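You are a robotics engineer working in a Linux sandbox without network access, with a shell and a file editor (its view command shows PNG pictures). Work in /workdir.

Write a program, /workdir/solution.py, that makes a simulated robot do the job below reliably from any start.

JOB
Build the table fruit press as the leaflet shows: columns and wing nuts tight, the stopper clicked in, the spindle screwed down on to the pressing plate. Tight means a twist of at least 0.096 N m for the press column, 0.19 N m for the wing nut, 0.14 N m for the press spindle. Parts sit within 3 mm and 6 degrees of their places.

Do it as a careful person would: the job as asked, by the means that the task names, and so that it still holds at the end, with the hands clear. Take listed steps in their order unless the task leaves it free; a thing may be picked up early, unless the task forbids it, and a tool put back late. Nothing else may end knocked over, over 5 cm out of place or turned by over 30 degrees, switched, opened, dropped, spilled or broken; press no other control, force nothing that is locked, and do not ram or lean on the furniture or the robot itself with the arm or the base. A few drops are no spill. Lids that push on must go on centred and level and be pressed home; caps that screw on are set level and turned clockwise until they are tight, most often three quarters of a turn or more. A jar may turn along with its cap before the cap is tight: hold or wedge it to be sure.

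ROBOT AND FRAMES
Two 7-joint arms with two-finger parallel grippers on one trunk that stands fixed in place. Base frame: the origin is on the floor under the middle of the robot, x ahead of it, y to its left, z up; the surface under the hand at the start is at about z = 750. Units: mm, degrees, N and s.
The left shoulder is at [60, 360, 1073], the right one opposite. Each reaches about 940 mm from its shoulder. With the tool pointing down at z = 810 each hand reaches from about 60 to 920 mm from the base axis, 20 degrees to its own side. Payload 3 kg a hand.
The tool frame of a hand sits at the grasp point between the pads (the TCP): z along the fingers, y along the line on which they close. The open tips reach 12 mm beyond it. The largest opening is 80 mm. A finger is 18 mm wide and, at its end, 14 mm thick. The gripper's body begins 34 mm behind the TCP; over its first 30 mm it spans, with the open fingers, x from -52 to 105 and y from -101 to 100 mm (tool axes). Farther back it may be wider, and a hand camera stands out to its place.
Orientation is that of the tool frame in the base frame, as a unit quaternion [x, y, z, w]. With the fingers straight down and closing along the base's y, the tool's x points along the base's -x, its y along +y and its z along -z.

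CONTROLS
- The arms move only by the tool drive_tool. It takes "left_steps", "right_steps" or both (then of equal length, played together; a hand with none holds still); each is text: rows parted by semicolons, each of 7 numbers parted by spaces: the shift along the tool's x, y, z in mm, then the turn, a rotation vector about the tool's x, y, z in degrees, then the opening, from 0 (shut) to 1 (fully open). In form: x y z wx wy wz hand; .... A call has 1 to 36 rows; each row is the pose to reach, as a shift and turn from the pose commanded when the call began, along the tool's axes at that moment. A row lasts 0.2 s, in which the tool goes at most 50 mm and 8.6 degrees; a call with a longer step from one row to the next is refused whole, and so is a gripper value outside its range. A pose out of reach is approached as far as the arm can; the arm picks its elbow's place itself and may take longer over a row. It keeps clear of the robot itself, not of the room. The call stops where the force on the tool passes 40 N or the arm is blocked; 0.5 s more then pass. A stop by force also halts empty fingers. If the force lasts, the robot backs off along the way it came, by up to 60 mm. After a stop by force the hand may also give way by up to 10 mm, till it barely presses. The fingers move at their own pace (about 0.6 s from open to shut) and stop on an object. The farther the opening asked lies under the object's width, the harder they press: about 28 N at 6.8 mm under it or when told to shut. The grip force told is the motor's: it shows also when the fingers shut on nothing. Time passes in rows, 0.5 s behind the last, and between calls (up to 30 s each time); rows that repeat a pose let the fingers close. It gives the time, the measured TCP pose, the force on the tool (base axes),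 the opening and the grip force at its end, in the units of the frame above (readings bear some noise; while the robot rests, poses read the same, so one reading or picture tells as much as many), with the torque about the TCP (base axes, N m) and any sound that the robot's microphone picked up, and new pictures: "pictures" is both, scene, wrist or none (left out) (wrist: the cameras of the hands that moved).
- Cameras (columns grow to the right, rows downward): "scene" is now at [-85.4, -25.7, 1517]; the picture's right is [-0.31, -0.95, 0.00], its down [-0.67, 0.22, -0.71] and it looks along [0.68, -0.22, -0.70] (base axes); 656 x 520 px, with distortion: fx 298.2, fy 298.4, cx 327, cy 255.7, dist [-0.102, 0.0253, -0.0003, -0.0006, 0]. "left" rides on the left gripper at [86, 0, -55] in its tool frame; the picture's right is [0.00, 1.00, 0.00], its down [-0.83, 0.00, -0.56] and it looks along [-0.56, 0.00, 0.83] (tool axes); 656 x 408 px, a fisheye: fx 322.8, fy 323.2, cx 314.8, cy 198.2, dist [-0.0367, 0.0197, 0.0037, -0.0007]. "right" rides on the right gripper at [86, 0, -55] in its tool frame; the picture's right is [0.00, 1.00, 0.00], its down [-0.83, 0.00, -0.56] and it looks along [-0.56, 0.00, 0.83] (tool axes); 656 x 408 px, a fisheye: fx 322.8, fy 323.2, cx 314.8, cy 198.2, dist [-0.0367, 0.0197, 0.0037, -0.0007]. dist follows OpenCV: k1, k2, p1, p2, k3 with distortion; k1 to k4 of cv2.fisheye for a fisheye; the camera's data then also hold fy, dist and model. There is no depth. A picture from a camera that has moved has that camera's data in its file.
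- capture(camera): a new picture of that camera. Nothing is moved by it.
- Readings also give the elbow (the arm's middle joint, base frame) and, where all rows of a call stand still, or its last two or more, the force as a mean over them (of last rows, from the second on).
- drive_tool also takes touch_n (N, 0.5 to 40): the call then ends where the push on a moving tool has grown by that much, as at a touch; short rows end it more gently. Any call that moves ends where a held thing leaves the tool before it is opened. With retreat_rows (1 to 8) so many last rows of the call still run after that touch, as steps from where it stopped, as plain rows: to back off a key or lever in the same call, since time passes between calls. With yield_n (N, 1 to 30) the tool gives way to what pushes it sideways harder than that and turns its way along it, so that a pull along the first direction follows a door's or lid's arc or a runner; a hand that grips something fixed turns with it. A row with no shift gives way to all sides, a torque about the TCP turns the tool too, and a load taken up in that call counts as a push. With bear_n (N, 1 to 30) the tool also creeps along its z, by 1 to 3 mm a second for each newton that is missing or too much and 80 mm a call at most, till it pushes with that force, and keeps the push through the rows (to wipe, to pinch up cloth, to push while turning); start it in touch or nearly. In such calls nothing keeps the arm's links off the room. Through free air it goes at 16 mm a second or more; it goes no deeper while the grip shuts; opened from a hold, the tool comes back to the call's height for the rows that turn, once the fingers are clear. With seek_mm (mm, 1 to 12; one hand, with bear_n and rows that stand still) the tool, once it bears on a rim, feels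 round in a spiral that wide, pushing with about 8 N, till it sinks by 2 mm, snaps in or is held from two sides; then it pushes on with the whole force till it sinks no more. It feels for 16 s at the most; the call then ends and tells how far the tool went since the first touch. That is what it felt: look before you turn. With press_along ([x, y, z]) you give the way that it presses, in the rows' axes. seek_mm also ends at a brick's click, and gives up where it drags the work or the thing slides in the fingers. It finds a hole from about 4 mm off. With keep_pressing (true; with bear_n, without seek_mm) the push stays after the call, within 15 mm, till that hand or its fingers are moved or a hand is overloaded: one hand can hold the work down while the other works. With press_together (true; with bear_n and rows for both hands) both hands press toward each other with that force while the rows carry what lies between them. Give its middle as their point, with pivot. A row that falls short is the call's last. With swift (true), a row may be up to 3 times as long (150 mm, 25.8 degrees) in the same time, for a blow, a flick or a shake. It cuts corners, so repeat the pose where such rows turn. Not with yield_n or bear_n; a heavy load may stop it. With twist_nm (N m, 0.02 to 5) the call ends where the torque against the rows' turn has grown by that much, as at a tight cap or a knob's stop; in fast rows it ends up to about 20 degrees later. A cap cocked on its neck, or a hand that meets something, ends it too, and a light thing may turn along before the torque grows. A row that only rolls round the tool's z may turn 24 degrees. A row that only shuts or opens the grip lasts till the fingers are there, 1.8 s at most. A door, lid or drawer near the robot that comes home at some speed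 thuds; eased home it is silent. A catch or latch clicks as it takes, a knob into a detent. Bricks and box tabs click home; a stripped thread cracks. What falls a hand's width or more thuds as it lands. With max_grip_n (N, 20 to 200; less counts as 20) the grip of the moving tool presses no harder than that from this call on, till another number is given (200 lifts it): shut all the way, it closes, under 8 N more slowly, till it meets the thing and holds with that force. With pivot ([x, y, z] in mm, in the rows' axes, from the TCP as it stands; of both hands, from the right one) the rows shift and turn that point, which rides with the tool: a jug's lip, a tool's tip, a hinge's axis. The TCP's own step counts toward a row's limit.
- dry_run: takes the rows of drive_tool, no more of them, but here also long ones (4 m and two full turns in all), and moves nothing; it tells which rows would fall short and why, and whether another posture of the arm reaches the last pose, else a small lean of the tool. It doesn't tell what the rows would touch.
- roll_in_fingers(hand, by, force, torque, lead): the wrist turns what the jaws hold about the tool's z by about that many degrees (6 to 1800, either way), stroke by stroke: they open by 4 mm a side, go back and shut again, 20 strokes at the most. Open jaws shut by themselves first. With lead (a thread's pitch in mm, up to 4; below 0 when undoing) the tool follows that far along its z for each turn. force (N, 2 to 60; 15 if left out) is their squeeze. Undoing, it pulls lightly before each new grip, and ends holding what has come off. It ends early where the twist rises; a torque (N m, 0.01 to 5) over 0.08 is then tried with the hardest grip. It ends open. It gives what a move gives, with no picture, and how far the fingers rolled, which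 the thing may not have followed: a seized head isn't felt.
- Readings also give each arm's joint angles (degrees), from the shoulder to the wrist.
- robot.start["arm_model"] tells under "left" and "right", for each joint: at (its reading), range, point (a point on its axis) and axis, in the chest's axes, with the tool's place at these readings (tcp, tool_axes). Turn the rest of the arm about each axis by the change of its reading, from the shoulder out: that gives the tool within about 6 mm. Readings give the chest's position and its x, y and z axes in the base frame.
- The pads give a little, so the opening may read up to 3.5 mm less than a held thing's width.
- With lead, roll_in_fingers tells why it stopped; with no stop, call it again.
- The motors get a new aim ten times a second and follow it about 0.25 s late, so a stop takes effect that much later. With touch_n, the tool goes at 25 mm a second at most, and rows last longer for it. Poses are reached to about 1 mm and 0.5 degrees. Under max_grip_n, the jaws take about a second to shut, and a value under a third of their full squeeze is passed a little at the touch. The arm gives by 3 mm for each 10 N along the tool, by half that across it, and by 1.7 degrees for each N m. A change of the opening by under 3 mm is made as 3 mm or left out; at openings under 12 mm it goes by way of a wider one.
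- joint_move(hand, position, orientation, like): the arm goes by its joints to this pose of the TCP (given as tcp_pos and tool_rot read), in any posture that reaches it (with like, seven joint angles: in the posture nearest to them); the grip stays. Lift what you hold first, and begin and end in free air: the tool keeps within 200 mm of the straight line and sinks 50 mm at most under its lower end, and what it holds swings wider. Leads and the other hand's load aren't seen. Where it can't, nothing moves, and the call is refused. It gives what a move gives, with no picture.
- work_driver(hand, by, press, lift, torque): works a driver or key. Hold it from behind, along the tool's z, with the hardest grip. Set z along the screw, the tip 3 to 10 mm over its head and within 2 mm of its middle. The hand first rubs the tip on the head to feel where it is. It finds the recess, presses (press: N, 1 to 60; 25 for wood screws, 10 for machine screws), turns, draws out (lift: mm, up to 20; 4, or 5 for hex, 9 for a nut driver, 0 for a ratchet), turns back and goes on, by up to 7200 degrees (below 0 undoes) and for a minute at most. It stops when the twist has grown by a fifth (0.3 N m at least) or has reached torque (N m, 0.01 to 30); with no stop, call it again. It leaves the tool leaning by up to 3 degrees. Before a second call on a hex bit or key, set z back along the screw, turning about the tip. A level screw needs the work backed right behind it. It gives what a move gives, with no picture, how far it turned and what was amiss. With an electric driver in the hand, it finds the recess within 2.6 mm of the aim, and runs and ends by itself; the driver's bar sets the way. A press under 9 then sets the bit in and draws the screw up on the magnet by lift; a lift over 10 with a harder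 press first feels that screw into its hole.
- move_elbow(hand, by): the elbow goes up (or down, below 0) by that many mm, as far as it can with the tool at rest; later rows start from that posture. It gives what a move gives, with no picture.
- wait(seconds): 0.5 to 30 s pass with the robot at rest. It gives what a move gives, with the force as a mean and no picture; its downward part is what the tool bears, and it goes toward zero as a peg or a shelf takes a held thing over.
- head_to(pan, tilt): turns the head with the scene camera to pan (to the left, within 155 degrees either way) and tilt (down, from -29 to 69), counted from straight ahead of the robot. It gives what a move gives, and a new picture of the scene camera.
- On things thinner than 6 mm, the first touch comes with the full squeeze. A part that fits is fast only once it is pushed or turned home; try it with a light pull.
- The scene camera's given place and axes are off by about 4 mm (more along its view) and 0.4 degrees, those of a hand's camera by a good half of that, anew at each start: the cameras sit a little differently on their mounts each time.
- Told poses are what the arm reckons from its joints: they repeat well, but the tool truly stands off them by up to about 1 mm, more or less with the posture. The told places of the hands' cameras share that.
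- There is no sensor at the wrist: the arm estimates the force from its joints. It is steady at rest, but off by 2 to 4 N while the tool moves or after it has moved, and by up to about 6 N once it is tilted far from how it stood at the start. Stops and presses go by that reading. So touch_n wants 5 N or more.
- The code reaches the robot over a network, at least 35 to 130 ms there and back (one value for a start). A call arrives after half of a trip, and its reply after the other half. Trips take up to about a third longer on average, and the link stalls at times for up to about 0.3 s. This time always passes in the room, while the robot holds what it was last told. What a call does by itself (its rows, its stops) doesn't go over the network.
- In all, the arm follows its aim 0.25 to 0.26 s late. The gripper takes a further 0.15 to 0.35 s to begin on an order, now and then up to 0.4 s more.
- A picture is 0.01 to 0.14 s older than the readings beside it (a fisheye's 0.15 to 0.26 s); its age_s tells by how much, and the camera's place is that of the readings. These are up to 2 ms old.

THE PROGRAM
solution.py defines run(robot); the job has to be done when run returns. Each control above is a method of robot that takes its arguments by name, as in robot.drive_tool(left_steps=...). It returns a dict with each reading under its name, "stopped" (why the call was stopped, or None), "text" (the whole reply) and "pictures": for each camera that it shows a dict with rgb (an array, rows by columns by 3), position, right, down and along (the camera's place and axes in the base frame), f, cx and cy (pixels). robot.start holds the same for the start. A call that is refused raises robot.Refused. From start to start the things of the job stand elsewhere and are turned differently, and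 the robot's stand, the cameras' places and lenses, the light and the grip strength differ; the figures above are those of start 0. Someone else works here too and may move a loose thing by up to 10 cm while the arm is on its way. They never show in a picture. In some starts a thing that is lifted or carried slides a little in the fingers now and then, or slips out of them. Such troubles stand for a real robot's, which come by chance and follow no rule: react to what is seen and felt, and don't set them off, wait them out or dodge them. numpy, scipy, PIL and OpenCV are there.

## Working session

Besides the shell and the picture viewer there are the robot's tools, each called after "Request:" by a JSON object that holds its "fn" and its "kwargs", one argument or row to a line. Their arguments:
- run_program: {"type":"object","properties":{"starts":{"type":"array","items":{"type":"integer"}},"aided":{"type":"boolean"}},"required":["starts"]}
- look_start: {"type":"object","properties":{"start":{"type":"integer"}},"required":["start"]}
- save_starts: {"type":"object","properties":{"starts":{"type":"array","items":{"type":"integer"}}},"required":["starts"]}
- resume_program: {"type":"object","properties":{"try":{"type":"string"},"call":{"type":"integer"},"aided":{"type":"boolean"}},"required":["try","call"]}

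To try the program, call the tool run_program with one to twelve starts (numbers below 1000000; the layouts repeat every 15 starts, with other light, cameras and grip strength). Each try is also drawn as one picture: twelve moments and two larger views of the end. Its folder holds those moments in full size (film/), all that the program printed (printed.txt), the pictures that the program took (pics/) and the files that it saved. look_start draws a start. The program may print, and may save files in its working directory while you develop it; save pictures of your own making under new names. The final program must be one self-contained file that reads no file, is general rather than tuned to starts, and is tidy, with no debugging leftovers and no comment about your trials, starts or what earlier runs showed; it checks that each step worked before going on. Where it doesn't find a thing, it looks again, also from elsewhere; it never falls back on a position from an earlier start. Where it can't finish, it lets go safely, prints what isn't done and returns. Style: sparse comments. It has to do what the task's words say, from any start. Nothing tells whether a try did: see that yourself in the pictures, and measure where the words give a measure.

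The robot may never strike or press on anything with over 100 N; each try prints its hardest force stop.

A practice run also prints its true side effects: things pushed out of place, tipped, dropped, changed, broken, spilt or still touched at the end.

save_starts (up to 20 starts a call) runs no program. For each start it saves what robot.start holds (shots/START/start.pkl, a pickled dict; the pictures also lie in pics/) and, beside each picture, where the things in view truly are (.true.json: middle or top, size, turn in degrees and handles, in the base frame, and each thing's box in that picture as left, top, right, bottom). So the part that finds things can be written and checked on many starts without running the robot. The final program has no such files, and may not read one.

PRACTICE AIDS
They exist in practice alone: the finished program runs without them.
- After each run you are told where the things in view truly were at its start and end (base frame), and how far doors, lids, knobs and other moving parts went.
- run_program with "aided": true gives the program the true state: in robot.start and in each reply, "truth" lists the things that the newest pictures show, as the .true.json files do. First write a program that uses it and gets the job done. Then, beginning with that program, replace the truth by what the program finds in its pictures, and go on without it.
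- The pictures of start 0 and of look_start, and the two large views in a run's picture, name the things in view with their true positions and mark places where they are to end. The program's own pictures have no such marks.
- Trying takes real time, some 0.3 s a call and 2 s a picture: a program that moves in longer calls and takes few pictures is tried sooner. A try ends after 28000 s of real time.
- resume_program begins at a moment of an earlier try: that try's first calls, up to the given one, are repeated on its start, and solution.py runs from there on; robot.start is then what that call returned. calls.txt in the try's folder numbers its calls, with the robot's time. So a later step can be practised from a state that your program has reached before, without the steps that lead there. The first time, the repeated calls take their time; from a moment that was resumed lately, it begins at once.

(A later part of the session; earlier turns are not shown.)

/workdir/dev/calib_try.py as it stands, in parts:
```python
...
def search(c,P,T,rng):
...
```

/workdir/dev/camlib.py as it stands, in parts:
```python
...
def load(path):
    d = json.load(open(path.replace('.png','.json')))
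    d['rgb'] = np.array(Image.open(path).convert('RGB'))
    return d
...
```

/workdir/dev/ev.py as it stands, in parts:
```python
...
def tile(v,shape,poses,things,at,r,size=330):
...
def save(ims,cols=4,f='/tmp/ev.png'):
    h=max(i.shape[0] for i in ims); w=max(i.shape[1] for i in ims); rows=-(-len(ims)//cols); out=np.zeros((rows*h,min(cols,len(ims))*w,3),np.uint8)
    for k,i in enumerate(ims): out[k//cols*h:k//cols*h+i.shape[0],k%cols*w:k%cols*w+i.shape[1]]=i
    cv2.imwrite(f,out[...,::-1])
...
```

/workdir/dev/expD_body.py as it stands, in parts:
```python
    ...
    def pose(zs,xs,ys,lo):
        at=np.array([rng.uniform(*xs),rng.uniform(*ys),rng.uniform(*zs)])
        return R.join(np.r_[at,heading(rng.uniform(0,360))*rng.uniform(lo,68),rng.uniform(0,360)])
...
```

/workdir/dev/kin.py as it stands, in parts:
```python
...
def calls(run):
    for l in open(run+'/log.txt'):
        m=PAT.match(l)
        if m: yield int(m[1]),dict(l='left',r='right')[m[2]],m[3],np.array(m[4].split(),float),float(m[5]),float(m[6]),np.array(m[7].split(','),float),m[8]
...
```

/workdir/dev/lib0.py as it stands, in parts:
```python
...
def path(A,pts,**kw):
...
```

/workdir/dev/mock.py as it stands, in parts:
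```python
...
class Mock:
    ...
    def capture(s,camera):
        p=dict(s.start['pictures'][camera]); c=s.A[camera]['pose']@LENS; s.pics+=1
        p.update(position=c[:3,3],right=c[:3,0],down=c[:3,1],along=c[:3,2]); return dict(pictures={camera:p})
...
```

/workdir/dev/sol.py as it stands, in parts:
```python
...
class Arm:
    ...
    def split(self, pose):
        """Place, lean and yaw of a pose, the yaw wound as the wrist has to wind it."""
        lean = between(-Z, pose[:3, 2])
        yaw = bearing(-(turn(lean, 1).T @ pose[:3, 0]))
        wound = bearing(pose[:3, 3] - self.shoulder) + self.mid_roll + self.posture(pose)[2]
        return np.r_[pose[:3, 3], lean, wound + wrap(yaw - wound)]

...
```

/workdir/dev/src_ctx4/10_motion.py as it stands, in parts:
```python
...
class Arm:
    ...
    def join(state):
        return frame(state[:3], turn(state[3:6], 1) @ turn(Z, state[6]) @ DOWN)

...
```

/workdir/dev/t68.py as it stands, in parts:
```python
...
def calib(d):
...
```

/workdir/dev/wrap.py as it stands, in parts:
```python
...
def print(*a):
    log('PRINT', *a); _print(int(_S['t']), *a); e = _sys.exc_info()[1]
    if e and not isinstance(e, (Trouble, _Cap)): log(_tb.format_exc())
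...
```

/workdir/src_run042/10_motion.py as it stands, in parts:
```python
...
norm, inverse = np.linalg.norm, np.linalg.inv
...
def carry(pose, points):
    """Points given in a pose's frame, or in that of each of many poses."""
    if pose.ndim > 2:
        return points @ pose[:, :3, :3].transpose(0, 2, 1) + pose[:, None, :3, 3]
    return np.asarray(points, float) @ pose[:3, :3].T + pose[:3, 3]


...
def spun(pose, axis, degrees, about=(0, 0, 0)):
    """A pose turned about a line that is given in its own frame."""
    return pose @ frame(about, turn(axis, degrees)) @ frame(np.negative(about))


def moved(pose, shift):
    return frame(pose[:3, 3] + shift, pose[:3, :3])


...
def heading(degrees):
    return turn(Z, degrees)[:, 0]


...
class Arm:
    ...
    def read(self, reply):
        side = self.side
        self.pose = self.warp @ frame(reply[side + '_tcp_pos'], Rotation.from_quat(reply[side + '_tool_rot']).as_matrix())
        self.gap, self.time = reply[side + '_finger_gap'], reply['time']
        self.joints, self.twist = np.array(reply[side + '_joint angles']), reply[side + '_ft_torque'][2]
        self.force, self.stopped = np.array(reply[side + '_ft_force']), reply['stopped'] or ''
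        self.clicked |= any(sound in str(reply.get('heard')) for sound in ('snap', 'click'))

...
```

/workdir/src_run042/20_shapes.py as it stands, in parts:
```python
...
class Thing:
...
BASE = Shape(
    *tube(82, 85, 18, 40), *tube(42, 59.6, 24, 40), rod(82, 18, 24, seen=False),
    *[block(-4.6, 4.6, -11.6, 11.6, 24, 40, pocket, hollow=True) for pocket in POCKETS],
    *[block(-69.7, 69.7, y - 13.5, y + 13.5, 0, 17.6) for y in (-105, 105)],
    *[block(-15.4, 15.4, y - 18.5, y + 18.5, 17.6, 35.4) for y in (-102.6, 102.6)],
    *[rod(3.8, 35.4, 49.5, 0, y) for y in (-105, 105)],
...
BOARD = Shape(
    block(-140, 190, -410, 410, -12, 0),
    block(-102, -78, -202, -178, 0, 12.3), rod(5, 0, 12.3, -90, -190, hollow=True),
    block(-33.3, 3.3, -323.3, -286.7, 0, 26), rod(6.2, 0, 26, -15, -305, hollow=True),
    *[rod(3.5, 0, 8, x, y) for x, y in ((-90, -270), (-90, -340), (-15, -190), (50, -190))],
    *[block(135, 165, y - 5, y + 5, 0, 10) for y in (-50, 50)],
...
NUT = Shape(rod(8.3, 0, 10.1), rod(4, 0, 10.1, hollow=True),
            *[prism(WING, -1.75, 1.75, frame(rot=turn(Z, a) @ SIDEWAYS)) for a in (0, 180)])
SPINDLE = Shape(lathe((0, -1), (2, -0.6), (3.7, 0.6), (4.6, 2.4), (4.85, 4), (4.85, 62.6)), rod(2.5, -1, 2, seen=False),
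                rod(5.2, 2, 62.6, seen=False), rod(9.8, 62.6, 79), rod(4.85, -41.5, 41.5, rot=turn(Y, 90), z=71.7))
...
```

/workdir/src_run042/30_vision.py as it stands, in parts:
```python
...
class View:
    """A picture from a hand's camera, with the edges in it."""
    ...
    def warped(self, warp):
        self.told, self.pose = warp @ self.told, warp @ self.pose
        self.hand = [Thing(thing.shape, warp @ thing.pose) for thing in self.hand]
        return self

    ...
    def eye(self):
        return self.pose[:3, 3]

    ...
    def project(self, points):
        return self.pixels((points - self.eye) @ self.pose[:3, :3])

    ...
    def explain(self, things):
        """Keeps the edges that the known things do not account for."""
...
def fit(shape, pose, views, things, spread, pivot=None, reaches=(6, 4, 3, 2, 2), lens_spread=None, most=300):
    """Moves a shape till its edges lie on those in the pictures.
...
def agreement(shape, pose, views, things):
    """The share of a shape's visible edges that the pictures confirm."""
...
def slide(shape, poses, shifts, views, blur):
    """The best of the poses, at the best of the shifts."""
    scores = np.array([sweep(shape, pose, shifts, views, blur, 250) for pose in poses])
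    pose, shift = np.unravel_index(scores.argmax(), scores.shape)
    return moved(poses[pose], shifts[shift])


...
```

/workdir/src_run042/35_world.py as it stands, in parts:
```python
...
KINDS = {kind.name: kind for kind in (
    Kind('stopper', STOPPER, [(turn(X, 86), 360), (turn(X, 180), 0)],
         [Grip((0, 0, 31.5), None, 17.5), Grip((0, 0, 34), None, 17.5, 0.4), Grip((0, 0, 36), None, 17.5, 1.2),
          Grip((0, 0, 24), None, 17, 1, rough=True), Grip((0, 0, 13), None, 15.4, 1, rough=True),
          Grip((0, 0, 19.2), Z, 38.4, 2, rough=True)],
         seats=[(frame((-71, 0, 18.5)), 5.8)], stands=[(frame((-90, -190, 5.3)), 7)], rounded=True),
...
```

```bash
cd /workdir && python3 - <<'EOF'
for s in (644,656):
    L=[l.split() for l in open('runs/042_start%d/calls.txt'%s)]
    k=''.join({'dry_run':'r','drive_tool':'d','capture':'c'}.get(l[3],'?') for l in L)
    import re
    for m in re.finditer('cddddr',k):
        i=m.start(); print(s,[(l[0],l[1],l[3][:3]) for l in L[i:i+6]])
EOF
sed -n '/^def grasps/,/^def [a-z]/p' dev/sol.py | head -60
```

```text
644 [('64', '97.5', 'cap'), ('65', '98.4', 'dri'), ('66', '100.2', 'dri'), ('67', '101.6', 'dri'), ('68', '102.7', 'dri'), ('69', '102.8', 'dry')]
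644 [('74', '108.8', 'cap'), ('75', '109.8', 'dri'), ('76', '111.3', 'dri'), ('77', '112.7', 'dri'), ('78', '114.1', 'dri'), ('79', '114.2', 'dry')]
644 [('97', '141.1', 'cap'), ('98', '142.1', 'dri'), ('99', '143.6', 'dri'), ('100', '144.8', 'dri'), ('101', '146.2', 'dri'), ('102', '146.3', 'dry')]
644 [('149', '202.3', 'cap'), ('150', '203.1', 'dri'), ('151', '204.9', 'dri'), ('152', '206.3', 'dri'), ('153', '207.3', 'dri'), ('154', '207.4', 'dry')]
644 [('192', '278.6', 'cap'), ('193', '279.5', 'dri'), ('194', '281.3', 'dri'), ('195', '282.7', 'dri'), ('196', '283.7', 'dri'), ('197', '283.8', 'dry')]
644 [('240', '365.4', 'cap'), ('241', '366.3', 'dri'), ('242', '368.1', 'dri'), ('243', '369.4', 'dri'), ('244', '370.4', 'dri'), ('245', '370.6', 'dry')]
644 [('259', '385.9', 'cap'), ('260', '386.8', 'dri'), ('261', '388.6', 'dri'), ('262', '390.0', 'dri'), ('263', '390.9', 'dri'), ('264', '391.1', 'dry')]
644 [('278', '406.8', 'cap'), ('279', '407.7', 'dri'), ('280', '409.5', 'dri'), ('281', '410.9', 'dri'), ('282', '411.9', 'dri'), ('283', '412.0', 'dry')]
644 [('298', '429.4', 'cap'), ('299', '430.3', 'dri'), ('300', '432.1', 'dri'), ('301', '433.5', 'dri'), ('302', '434.5', 'dri'), ('303', '434.6', 'dry')]
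644 [('332', '472.7', 'cap'), ('333', '473.7', 'dri'), ('334', '475.5', 'dri'), ('335', '476.9', 'dri'), ('336', '477.9', 'dri'), ('337', '478.0', 'dry')]
644 [('348', '491.9', 'cap'), ('349', '492.8', 'dri'), ('350', '494.6', 'dri'), ('351', '496.0', 'dri'), ('352', '497.0', 'dri'), ('353', '497.1', 'dry')]
644 [('367', '513.1', 'cap'), ('368', '513.9', 'dri'), ('369', '515.7', 'dri'), ('370', '517.1', 'dri'), ('371', '518.1', 'dri'), ('372', '518.2', 'dry')]
644 [('386', '534.2', 'cap'), ('387', '535.1', 'dri'), ('388', '536.9', 'dri'), ('389', '538.3', 'dri'), ('390', '539.3', 'dri'), ('391', '539.4', 'dry')]
644 [('407', '559.6', 'cap'), ('408', '560.5', 'dri'), ('409', '562.2', 'dri'), ('410', '563.6', 'dri'), ('411', '564.6', 'dri'), ('412', '564.8', 'dry')]
644 [('430', '589.0', 'cap'), ('431', '589.9', 'dri'), ('432', '591.7', 'dri'), ('433', '593.1', 'dri'), ('434', '594.1', 'dri'), ('435', '594.2', 'dry')]
644 [('460', '626.2', 'cap'), ('461', '627.0', 'dri'), ('462', '628.8', 'dri'), ('463', '630.2', 'dri'), ('464', '631.2', 'dri'), ('465', '631.4', 'dry')]
644 [('484', '655.8', 'cap'), ('485', '656.7', 'dri'), ('486', '658.5', 'dri'), ('487', '659.9', 'dri'), ('488', '660.9', 'dri'), ('489', '661.0', 'dry')]
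644 [('503', '677.3', 'cap'), ('504', '678.3', 'dri'), ('505', '680.1', 'dri'), ('506', '681.5', 'dri'), ('507', '682.5', 'dri'), ('508', '682.6', 'dry')]
644 [('525', '703.8', 'cap'), ('526', '704.7', 'dri'), ('527', '706.6', 'dri'), ('528', '707.6', 'dri'), ('529', '709.0', 'dri'), ('530', '709.1', 'dry')]
644 [('539', '720.3', 'cap'), ('540', '721.1', 'dri'), ('541', '723.0', 'dri'), ('542', '724.5', 'dri'), ('543', '725.5', 'dri'), ('544', '725.7', 'dry')]
644 [('546', '729.5', 'cap'), ('547', '730.4', 'dri'), ('548', '732.0', 'dri'), ('549', '733.4', 'dri'), ('550', '734.8', 'dri'), ('551', '734.9', 'dry')]
644 [('560', '742.6', 'cap'), ('561', '743.5', 'dri'), ('562', '745.3', 'dri'), ('563', '746.7', 'dri'), ('564', '747.7', 'dri'), ('565', '747.8', 'dry')]
644 [('631', '892.5', 'cap'), ('632', '893.3', 'dri'), ('633', '895.1', 'dri'), ('634', '899.6', 'dri'), ('635', '900.6', 'dri'), ('636', '900.7', 'dry')]
644 [('638', '904.4', 'cap'), ('639', '905.3', 'dri'), ('640', '906.9', 'dri'), ('641', '908.3', 'dri'), ('642', '909.7', 'dri'), ('643', '909.8', 'dry')]
644 [('652', '916.4', 'cap'), ('653', '917.2', 'dri'), ('654', '919.0', 'dri'), ('655', '920.8', 'dri'), ('656', '921.8', 'dri'), ('657', '921.9', 'dry')]
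644 [('725', '1057.6', 'cap'), ('726', '1058.5', 'dri'), ('727', '1060.1', 'dri'), ('728', '1061.5', 'dri'), ('729', '1062.9', 'dri'), ('730', '1063.0', 'dry')]
644 [('757', '1097.4', 'cap'), ('758', '1098.3', 'dri'), ('759', '1100.1', 'dri'), ('760', '1101.5', 'dri'), ('761', '1102.5', 'dri'), ('762', '1102.6', 'dry')]
656 [('64', '90.0', 'cap'), ('65', '90.8', 'dri'), ('66', '92.9', 'dri'), ('67', '93.9', 'dri'), ('68', '95.2', 'dri'), ('69', '103.1', 'dry')]
656 [('112', '178.6', 'cap'), ('113', '179.4', 'dri'), ('114', '180.9', 'dri'), ('115', '182.3', 'dri'), ('116', '183.7', 'dri'), ('117', '183.8', 'dry')]
656 [('160', '232.7', 'cap'), ('161', '233.5', 'dri'), ('162', '235.3', 'dri'), ('163', '236.6', 'dri'), ('164', '237.7', 'dri'), ('165', '237.8', 'dry')]
656 [('197', '293.5', 'cap'), ('198', '294.3', 'dri'), ('199', '296.2', 'dri'), ('200', '297.6', 'dri'), ('201', '298.6', 'dri'), ('202', '298.6', 'dry')]
656 [('236', '361.1', 'cap'), ('237', '361.9', 'dri'), ('238', '363.7', 'dri'), ('239', '365.2', 'dri'), ('240', '366.2', 'dri'), ('241', '366.3', 'dry')]
656 [('256', '382.0', 'cap'), ('257', '382.8', 'dri'), ('258', '384.6', 'dri'), ('259', '385.9', 'dri'), ('260', '387.1', 'dri'), ('261', '387.1', 'dry')]
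656 [('272', '400.8', 'cap'), ('273', '401.6', 'dri'), ('274', '403.4', 'dri'), ('275', '404.7', 'dri'), ('276', '405.7', 'dri'), ('277', '405.8', 'dry')]
656 [('291', '421.3', 'cap'), ('292', '422.1', 'dri'), ('293', '423.9', 'dri'), ('294', '425.4', 'dri'), ('295', '426.4', 'dri'), ('296', '426.5', 'dry')]
656 [('310', '442.4', 'cap'), ('311', '443.3', 'dri'), ('312', '445.0', 'dri'), ('313', '446.6', 'dri'), ('314', '447.6', 'dri'), ('315', '447.6', 'dry')]
656 [('329', '464.5', 'cap'), ('330', '465.3', 'dri'), ('331', '467.1', 'dri'), ('332', '468.5', 'dri'), ('333', '469.4', 'dri'), ('334', '469.5', 'dry')]
656 [('348', '485.7', 'cap'), ('349', '486.5', 'dri'), ('350', '488.3', 'dri'), ('351', '489.7', 'dri'), ('352', '490.6', 'dri'), ('353', '490.7', 'dry')]
656 [('371', '510.6', 'cap'), ('372', '511.5', 'dri'), ('373', '513.2', 'dri'), ('374', '514.6', 'dri'), ('375', '515.6', 'dri'), ('376', '515.6', 'dry')]
656 [('392', '537.0', 'cap'), ('393', '537.8', 'dri'), ('394', '539.6', 'dri'), ('395', '541.0', 'dri'), ('396', '541.9', 'dri'), ('397', '542.0', 'dry')]
656 [('415', '565.3', 'cap'), ('416', '566.1', 'dri'), ('417', '568.1', 'dri'), ('418', '569.4', 'dri'), ('419', '570.4', 'dri'), ('420', '570.5', 'dry')]
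656 [('442', '597.0', 'cap'), ('443', '597.9', 'dri'), ('444', '599.7', 'dri'), ('445', '601.1', 'dri'), ('446', '602.1', 'dri'), ('447', '602.2', 'dry')]
656 [('466', '625.1', 'cap'), ('467', '626.0', 'dri'), ('468', '627.8', 'dri'), ('469', '629.1', 'dri'), ('470', '630.1', 'dri'), ('471', '630.2', 'dry')]
656 [('485', '646.1', 'cap'), ('486', '647.0', 'dri'), ('487', '648.8', 'dri'), ('488', '650.4', 'dri'), ('489', '651.3', 'dri'), ('490', '651.4', 'dry')]
656 [('507', '668.7', 'cap'), ('508', '669.5', 'dri'), ('509', '671.3', 'dri'), ('510', '672.6', 'dri'), ('511', '673.6', 'dri'), ('512', '673.7', 'dry')]
656 [('581', '819.7', 'cap'), ('582', '820.5', 'dri'), ('583', '822.1', 'dri'), ('584', '823.7', 'dri'), ('585', '825.0', 'dri'), ('586', '825.1', 'dry')]
656 [('595', '832.2', 'cap'), ('596', '833.1', 'dri'), ('597', '834.8', 'dri'), ('598', '836.2', 'dri'), ('599', '837.2', 'dri'), ('600', '837.2', 'dry')]
656 [('685', '997.3', 'cap'), ('686', '998.1', 'dri'), ('687', '999.9', 'dri'), ('688', '1001.6', 'dri'), ('689', '1002.6', 'dri'), ('690', '1002.7', 'dry')]
def grasps(kind, down):
    """The ways to take a part that rests with this direction of it downward, as tool poses in its frame; the best first."""
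    found, down, lying = [], unit(np.array(down)), abs(down[2]) < 0.9
    for grip, sign, skew in itertools.product(kind.grips, (1, -1), (0, -8, 8, -16, 16)):
        y = sign * (grip.axis if grip.axis is not None else unit(np.cross(Z, down)) if lying else Y)
        if abs(dot(y, down)) < np.sin(np.radians(grip.level)):
            y = turn(down, skew) @ unit(y - dot(y, down) * down)
        elif skew:
            continue
        below = unit(down - dot(down, y) * y)
        low = (kind.shape.points @ down).max() - grip.point @ down < 35
        for pitch in np.arange(-180, 180, 7.5):
            z = turn(y, pitch) @ (unit(y[2] * y - Z) if abs(y[2]) < 0.5 else below)
            if dot(z, down) < np.cos(np.radians(grip.lean)) or abs(dot(y, down)) > 0.65:
                continue
            for short, spare in itertools.product((0, 2, 4, 6, 7.5, 9) if low or lying else (0, 3), (12, 7)):
                pose = frame(grip.point - short * below - 3 * z, np.array([np.cross(y, z), y, z]).T)
                cost = grip.cost + 0.1 * short + (short / 7) ** 4 + 0.8 * (spare < 12) + abs(skew) / 6
                rough = grip.rough or bool(kind.thread and (pitch or short))
                found.append(Grasp(pose, grip.width + spare, grip.width, short, cost, rough))
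    return sorted((grasp for grasp in found if holds(kind.shape, grasp)), key=lambda grasp: grasp.cost)


def crowding(balls, relief, widen):
```

```bash
cd /workdir && cat > dev/t72.py <<'EOF'
import sys; sys.path.insert(0,'/workdir/dev')
from t68 import *
d='runs/042_start656'
fs,base,lens,warp=calib(d)
num=lambda f:int(os.path.basename(f).split('_')[0])
mkv=lambda f:View(camlib.load(f),lens['left' if 'left' in f else 'right'],79.9).warped(warp if 'left' in f else np.eye(4))
views=[mkv(f) for f in fs[-4:]]
mk=lambda b:[Thing(k.shape,moved(b@l,-k.travel*Z)) for k in KINDS.values() for l,_ in k.seats]
b=fit(BASE,base,views,[Thing(BOARD,base)]+mk(base),(1.5,1.5,.01,.01,.01,.7),base,(6,4,3,2),most=600)
th=mk(b); nuts=[t for t in th if t.shape is NUT]; ims=[]
for t in nuts:
    rest=[x for x in th if x is not t]+[Thing(BASE,b)]
    for v in views: v.explain(rest)
    prof=[]
    for dz in np.arange(-3,8,1.):
        p=slide(NUT,[spun(t.pose,Z,a) for a in range(0,180,5)],np.array([dz*Z]),views,.8); prof.append('%+.0f:%.2f'%(dz,agreement(NUT,p,views,rest)))
    print(t.pose[:3,3],' '.join(prof))
    for v in views:
        im=tile(v,NUT,[],[],t.middle,30,400)
        for z,col in ((0,(0,255,0)),):
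            for a in range(0,360,12):
                rp=30*323/norm(t.middle-v.eye); o=v.project(t.middle)-rp
                q=(v.project(carry(t.pose,8*heading(a)+z*Z))-o)*200/rp; cv2.circle(im,tuple(q.astype(int)),1,col,-1)
        ims.append(im)
d='runs/042_start646'
fs,base,lens,warp=calib(d); views=[mkv(f) for f in fs[-4:]]
b=fit(BASE,base,views,[Thing(BOARD,base)]+mk(base),(1.5,1.5,.01,.01,.01,.7),base,(6,4,3,2),most=600)
th=mk(b); t=th[-1]; rest=th[:-1]+[Thing(BASE,b)]
for v in views: v.explain(rest)
p=slide(SPINDLE,[spun(t.pose,Z,a) for a in range(0,180,3)],np.zeros((1,3)),views,.8)
q=fit(SPINDLE,p,views,rest,(1.5,1.5,2,1.5,1.5,3),None,(4,3,2,2))
print('spindle 646: middle off',carry(q,SPINDLE.middle)-carry(t.pose,SPINDLE.middle),'hub off',carry(q,72*Z)-carry(t.pose,72*Z),'agreement nominal %.2f fitted %.2f'%(agreement(SPINDLE,p,views,rest),agreement(SPINDLE,q,views,rest)))
ims+=[tile(v,SPINDLE,[(p,(0,255,255))],rest,carry(p,50*Z),55,400) for v in views]
save(ims,4)
EOF
python3 dev/t72.py
```

```text
[ 629.18 -214.72  912.36] -3:0.15 -2:0.16 -1:0.14 +0:0.16 +1:0.17 +2:0.18 +3:0.18 +4:0.16 +5:0.13 +6:0.11 +7:0.08
[628.06  -4.72 912.37] -3:0.15 -2:0.16 -1:0.17 +0:0.12 +1:0.11 +2:0.09 +3:0.08 +4:0.08 +5:0.09 +6:0.08 +7:0.08
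spindle 646: middle off [ 1.8  -0.96 -0.22] hub off [ 1.19 -1.2  -0.22] agreement nominal 0.21 fitted 0.46
```

View /tmp/ev.png

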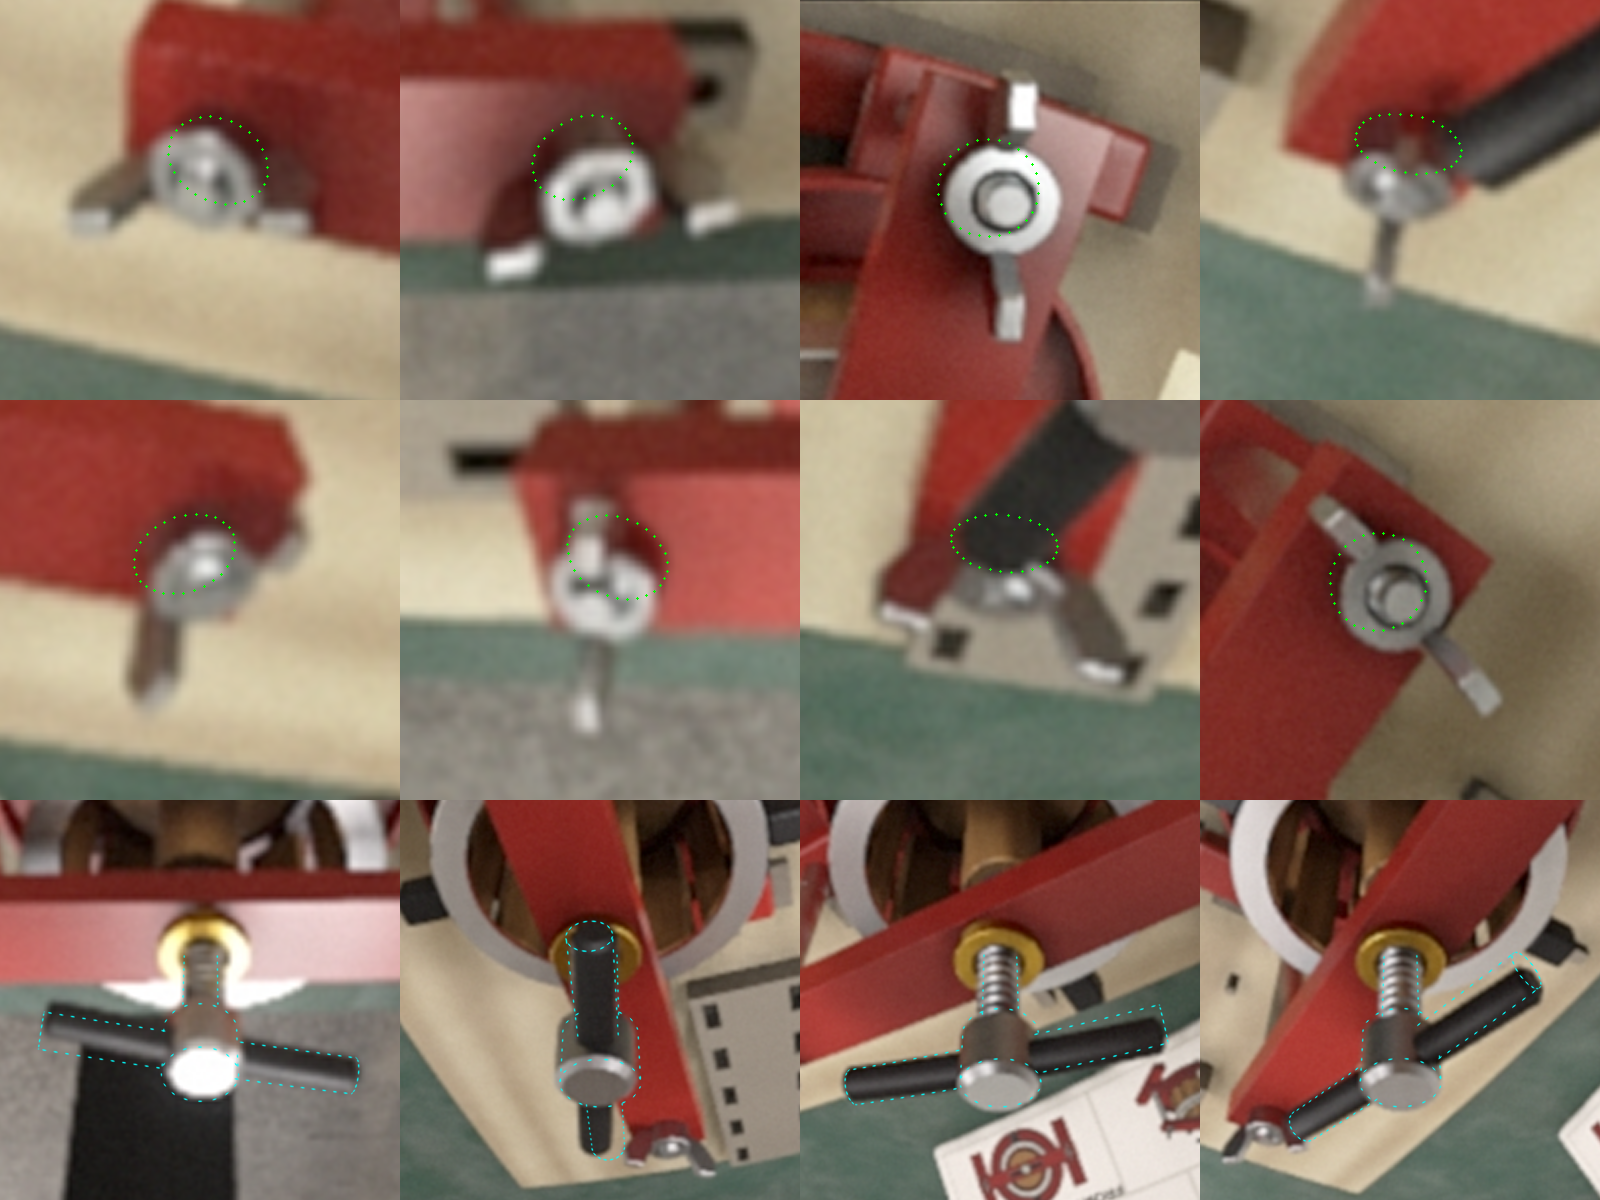

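```bash
cd /workdir && cat > dev/t73.py <<'EOF'
import sys,itertools; sys.path.insert(0,'/workdir/dev')
from t68 import *
from scipy.optimize import least_squares
fs,base,lens,warp=calib('runs/042_start656')
views=[View(camlib.load(f),lens['left' if 'left' in f else 'right'],79.9).warped(warp if 'left' in f else np.eye(4)) for f in fs[-4:]]
mk=lambda b:[Thing(k.shape,moved(b@l,-k.travel*Z)) for k in KINDS.values() for l,_ in k.seats]
b=fit(BASE,base,views,[Thing(BOARD,base)]+mk(base),(1.5,1.5,.01,.01,.01,.7),base,(6,4,3,2),most=600)
nuts=[t for t in mk(b) if t.shape is NUT]
seen=[[[(88,222),(283,220)],[(113,263),(312,217)],[(222,104),(210,320)],[(178,295)]],
      [[(148,295),(285,145)],[(187,148),(187,315)],[(103,217),(303,268)],[(133,118),(283,295)]]]
for t,S in zip(nuts,seen):
    def res(p):
        tips=[np.r_[p[:2],p[2]]+s*p[4]*heading(p[3]) for s in(1,-1)]; out=[]
        for v,pts in zip(views,S):
            rp=30*323/norm(t.middle-v.eye); o=v.project(t.middle)-rp
            for q in pts: out+=list(min((v.project(x)-(np.array(q)*rp/200+o) for x in tips),key=norm))
        return np.array(out)
    r=min((least_squares(res,[*t.pose[:2,3],t.pose[2,3]+20,a,17]) for a in range(0,180,20)),key=lambda r:r.cost)
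    print('wing tips %.1f mm over the tight foot level; half span %.1f; rms %.2f px'%(r.x[2]-t.pose[2,3],r.x[4],np.sqrt((r.fun**2).mean())))
print('nut height in the model %.1f'%NUT.points[:,2].max())
EOF
python3 dev/t73.py
cp solution.py /workdir/final_run042.py
cat > solution.py <<'EOF'
import numpy as np
def run(robot):
    s = robot.start
    print(s['text'][:900])
    for side in ('right', 'left'):
        if s[side + '_tcp_pos'][2] < 900:
            from scipy.spatial.transform import Rotation
            R = Rotation.from_quat(s[side + '_tool_rot']).as_matrix()
            print(side, 'tool z', R[:, 2].round(2), 'tool y', R[:, 1].round(2))
            robot.capture(camera=side)
            print(robot.wait(seconds=0.5)['text'][:700])
EOF
```

```text
wing tips 18.2 mm over the tight foot level; half span 15.8; rms 0.46 px
wing tips 17.4 mm over the tight foot level; half span 17.1; rms 0.93 px
nut height in the model 20.4
```

Request:
{"fn": "resume_program", "kwargs": {
  "try": "042_start656",
  "call": 66
}}

```text
start 656: the program ran to its end; ended at 94 s after 2 calls; force stops 0; side effects: none; picture: runs/043_start656/film.png
truly, at the start (base frame, mm): basket slat middle [552.0, 262.0, 808.0], turned 0.0 degrees; basket slat middle [552.0, 216.0, 808.0], turned 0.0 degrees; basket slat middle [552.0, 170.0, 808.0], turned 0.0 degrees; basket slat middle [552.0, 124.0, 808.0], turned 0.0 degrees; basket slat middle [552.0, 78.0, 808.0], turned 0.0 degrees; basket slat middle [608.0, 262.0, 808.0], turned 0.0 degrees; basket slat middle [608.0, 216.0, 808.0], turned 0.0 degrees; basket slat middle [608.0, 170.0, 808.0], turned 0.0 degrees; basket slat middle [608.0, 124.0, 808.0], turned 0.0 degrees; basket slat middle [608.0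, 78.0, 808.0], turned 0.0 degrees; basket hoop middle [825.0, 237.0, 771.0], turned -124.0 degrees; pressing plate middle [723.0, -419.0, 811.0], turned -151.0 degrees; cross bar middle [780.0, -110.0, 783.0], turned -90.0 degrees; drain stopper middle [587.0, -544.0, 758.0], turned -58.0 degrees; press column middle [615.0, -300.0, 825.0], turned -90.0 degrees; press column middle [680.0, -300.0, 825.0], turned -90.0 degrees
truly, at the end (base frame, mm): basket slat middle [552.0, 262.0, 808.0], turned 0.0 degrees; basket slat middle [552.0, 216.0, 808.0], turned 0.0 degrees; basket slat middle [552.0, 170.0, 808.0], turned 0.0 degrees; basket slat middle [552.0, 124.0, 808.0], turned 0.0 degrees; basket slat middle [552.0, 78.0, 808.0], turned 0.0 degrees; basket slat middle [608.0, 262.0, 808.0], turned 0.0 degrees; basket slat middle [608.0, 216.0, 808.0], turned 0.0 degrees; basket slat middle [608.0, 170.0, 808.0], turned 0.0 degrees; basket slat middle [608.0, 124.0, 808.0], turned 0.0 degrees; basket slat middle [608.0, 78.0, 808.0], turned 0.0 degrees; basket hoop middle [825.0, 237.0, 771.0], turned -124.0 degrees; pressing plate middle [723.0, -419.0, 811.0], turned -151.0 degrees; cross bar middle [780.0, -110.0, 783.0], turned -90.0 degrees; drain stopper middle [587.0, -544.0, 758.0], turned -58.0 degrees; press column middle [615.0, -300.0, 825.0], turned -90.0 degrees; press column middle [680.0, -300.0, 825.0], turned -90.0 degrees
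time: 92.9
left_tcp_pos: [383.6, 539.6, 1099.7]
left_tool_rot: [0.001, 1.0, 0.0, -0.001]
left_ft_force: [-1.8, 0.0, -0.1]
left_ft_torque: [0.01, -0.2, -0.03]
left_finger_gap: 80.0
left_gripper_force: 0.1
left_joint angles: [-34.1, -33.1, 4.5, 146.3, 2.6, 66.9, -31.5]
left_elbow: [-22.2, 297.1, 1383.2]
right_tcp_pos: [519.0, -541.8, 774.7]
right_tool_rot: [0.829, -0.558, 0.023, 0.014]
right_ft_force: [-0.7, 0.1, -0.5]
right_ft_torque: [-0.19, 0.05, -0.08]
right_finger_gap: 50.1
right_gripper_force: 0.1
right_joint angles: [5.2, 28.0, -21.7, 136.9, 27.3, 16.6, -152.2]
right_elbow: [278.1, -371.0, 1316.0]
right joints allow a turn about the tool's z of: [300.0, -120.0]
chest position: [0.1, -0.1, 1073.0]
chest axes: [[1.0, 0.0, 0.0], [0.0, 1.0, 0.0], [0.0, 0.0, 1.0]]
head pan, tilt: [-10.0, 44.2]
stopped in row 8 (right hand): the force on the tool changed by as much as was asked; the comma
right tool z [ 0.02 -0.05 -1.  ] tool y [-0.93 -0.38 -0.  ]
time: 94.2
left_tcp_pos: [383.7, 539.6, 1099.7]
left_tool_rot: [0.001, 1.0, 0.0, -0.001]
left_ft_force: [-1.8, 0.1, -0.2]
left_mean force: [-1.7, 0.07, -0.19]
left_ft_torque: [0.0, -0.19, -0.04]
left_finger_gap: 80.0
left_gripper_force: 0.2
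left_joint angles: [-34.1, -33.1, 4.5, 146.3, 2.6, 66.9, -31.5]
left_elbow: [-22.2, 297.1, 1383.2]
right_tcp_pos: [518.9, -542.6, 774.8]
right_tool_rot: [0.829, -0.558, 0.023, 0.015]
right_ft_force: [-0.2, 0.4, -0.5]
right_mean force: [-0.31, 0.46, -0.53]
right_ft_torque: [-0.11, -0.04, -0.08]
right_finger_gap: 50.1
right_gripper_force: 0.0
right_joint angles: [5.2, 28.0, -21.7, 136.9, 27.2, 16.7, -152.2]
right_elbow: [278.1, -371.0, 1316.0]
chest positio
```

```bash
cd /workdir && cp final_run042.py solution.py && cmp solution.py runs/042_start643/solution.py && echo restored && ls runs | tail -2 && ls runs/043*/pics
```

```text
restored
042_start656
043_start656
077_right.json
077_right.png
```

View /workdir/runs/043_start656/pics/077_right.png

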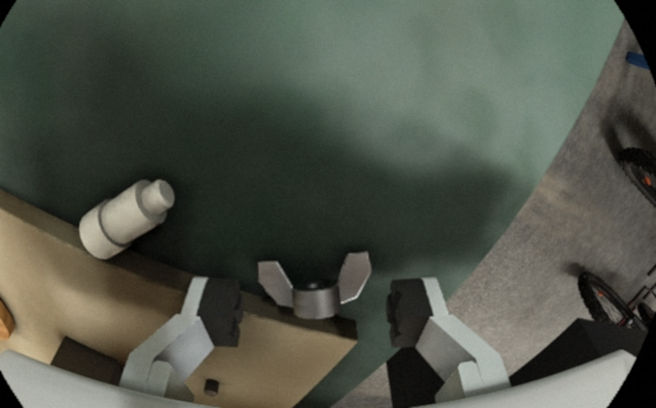

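```bash
cd /workdir && cmp solution.py runs/042_start643/solution.py && echo "solution.py = run 042 file" && grep -n "open(\|import \|truth\|pickle\|np.load\|imread\|imwrite\|TODO\|print(" solution.py && grep -n "#" solution.py | grep -v "# ----" && awk 'length>130' solution.py | wc -l && python3 - <<'EOF'
import ast,collections,re
src=open('solution.py').read(); tree=ast.parse(src)
words=collections.Counter(re.findall(r'[A-Za-z_]\w*',src))
names={n.name for n in ast.walk(tree) if isinstance(n,(ast.FunctionDef,ast.ClassDef))}|{t.id for n in tree.body if isinstance(n,ast.Assign) for x in n.targets for t in ast.walk(x) if isinstance(t,ast.Name)}
print('unused:',[n for n in names if words[n]<2])
print([l.strip() for l in src.split('\n') if re.search(r'\b(trial|start \d|run \d|earlier run|layout|debug)',l,re.I)])
EOF
for d in runs/042_*; do echo "${d#runs/042_start}: $(tr '\n' '|' < $d/printed.txt)"; done
```

```text
solution.py = run 042 file
2:import collections
3:import functools
4:import itertools
6:import cv2
7:import numpy as np
8:from scipy.ndimage import gaussian_filter1d
9:from scipy.spatial.transform import Rotation
899:def footprint(shape, pose_bytes):
922:            for cells, top in footprint(thing.shape, thing.pose.tobytes()):
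2068:            print('%s: %s' % (part.kind.name, trouble))
2084:                print('%s, while laying it down: %s' % (part.kind.name, trouble))
2168:        print('Stopped:', trouble)
2173:            print('Not parked:', trouble)
2175:    print('Not done: ' + ', '.join(undone) if undone else 'The press is built.')
110:GIVE = 0.3  # Millimetres for each newton along the tool; half that across it.
401:# Sizes are those of the kit. Parts have their origin at the foot, with z up as they are mounted.
1434:DROOP = 0.15  # How far a load may sag, for each millimetre that it reaches beyond the fingers.
1435:PATIENCE = 3600  # Seconds after which no new try is begun.
1448:    # Moving and looking
1503:    # Finding things
1656:    # Carrying parts
1772:                # A part that only brushed the rim goes in now; feeling round with it inside would rock the press.
1834:    # Fastening
1949:    # Seeing it through
0
unused: ['run']
[]
643: The press is built.|
644: nut: the fingers met something|The press is built.|
645: slat: it left the fingers|plate: it left the fingers|The press is built.|
646: The press is built.|
649: The press is built.|
650: The press is built.|
651: plate: it left the fingers|The press is built.|
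652: The press is built.|
653: The press is built.|
654: hoop: it is no longer where it was|The press is built.|
655: The press is built.|
656: nut: the fingers met something|The press is built.|
```

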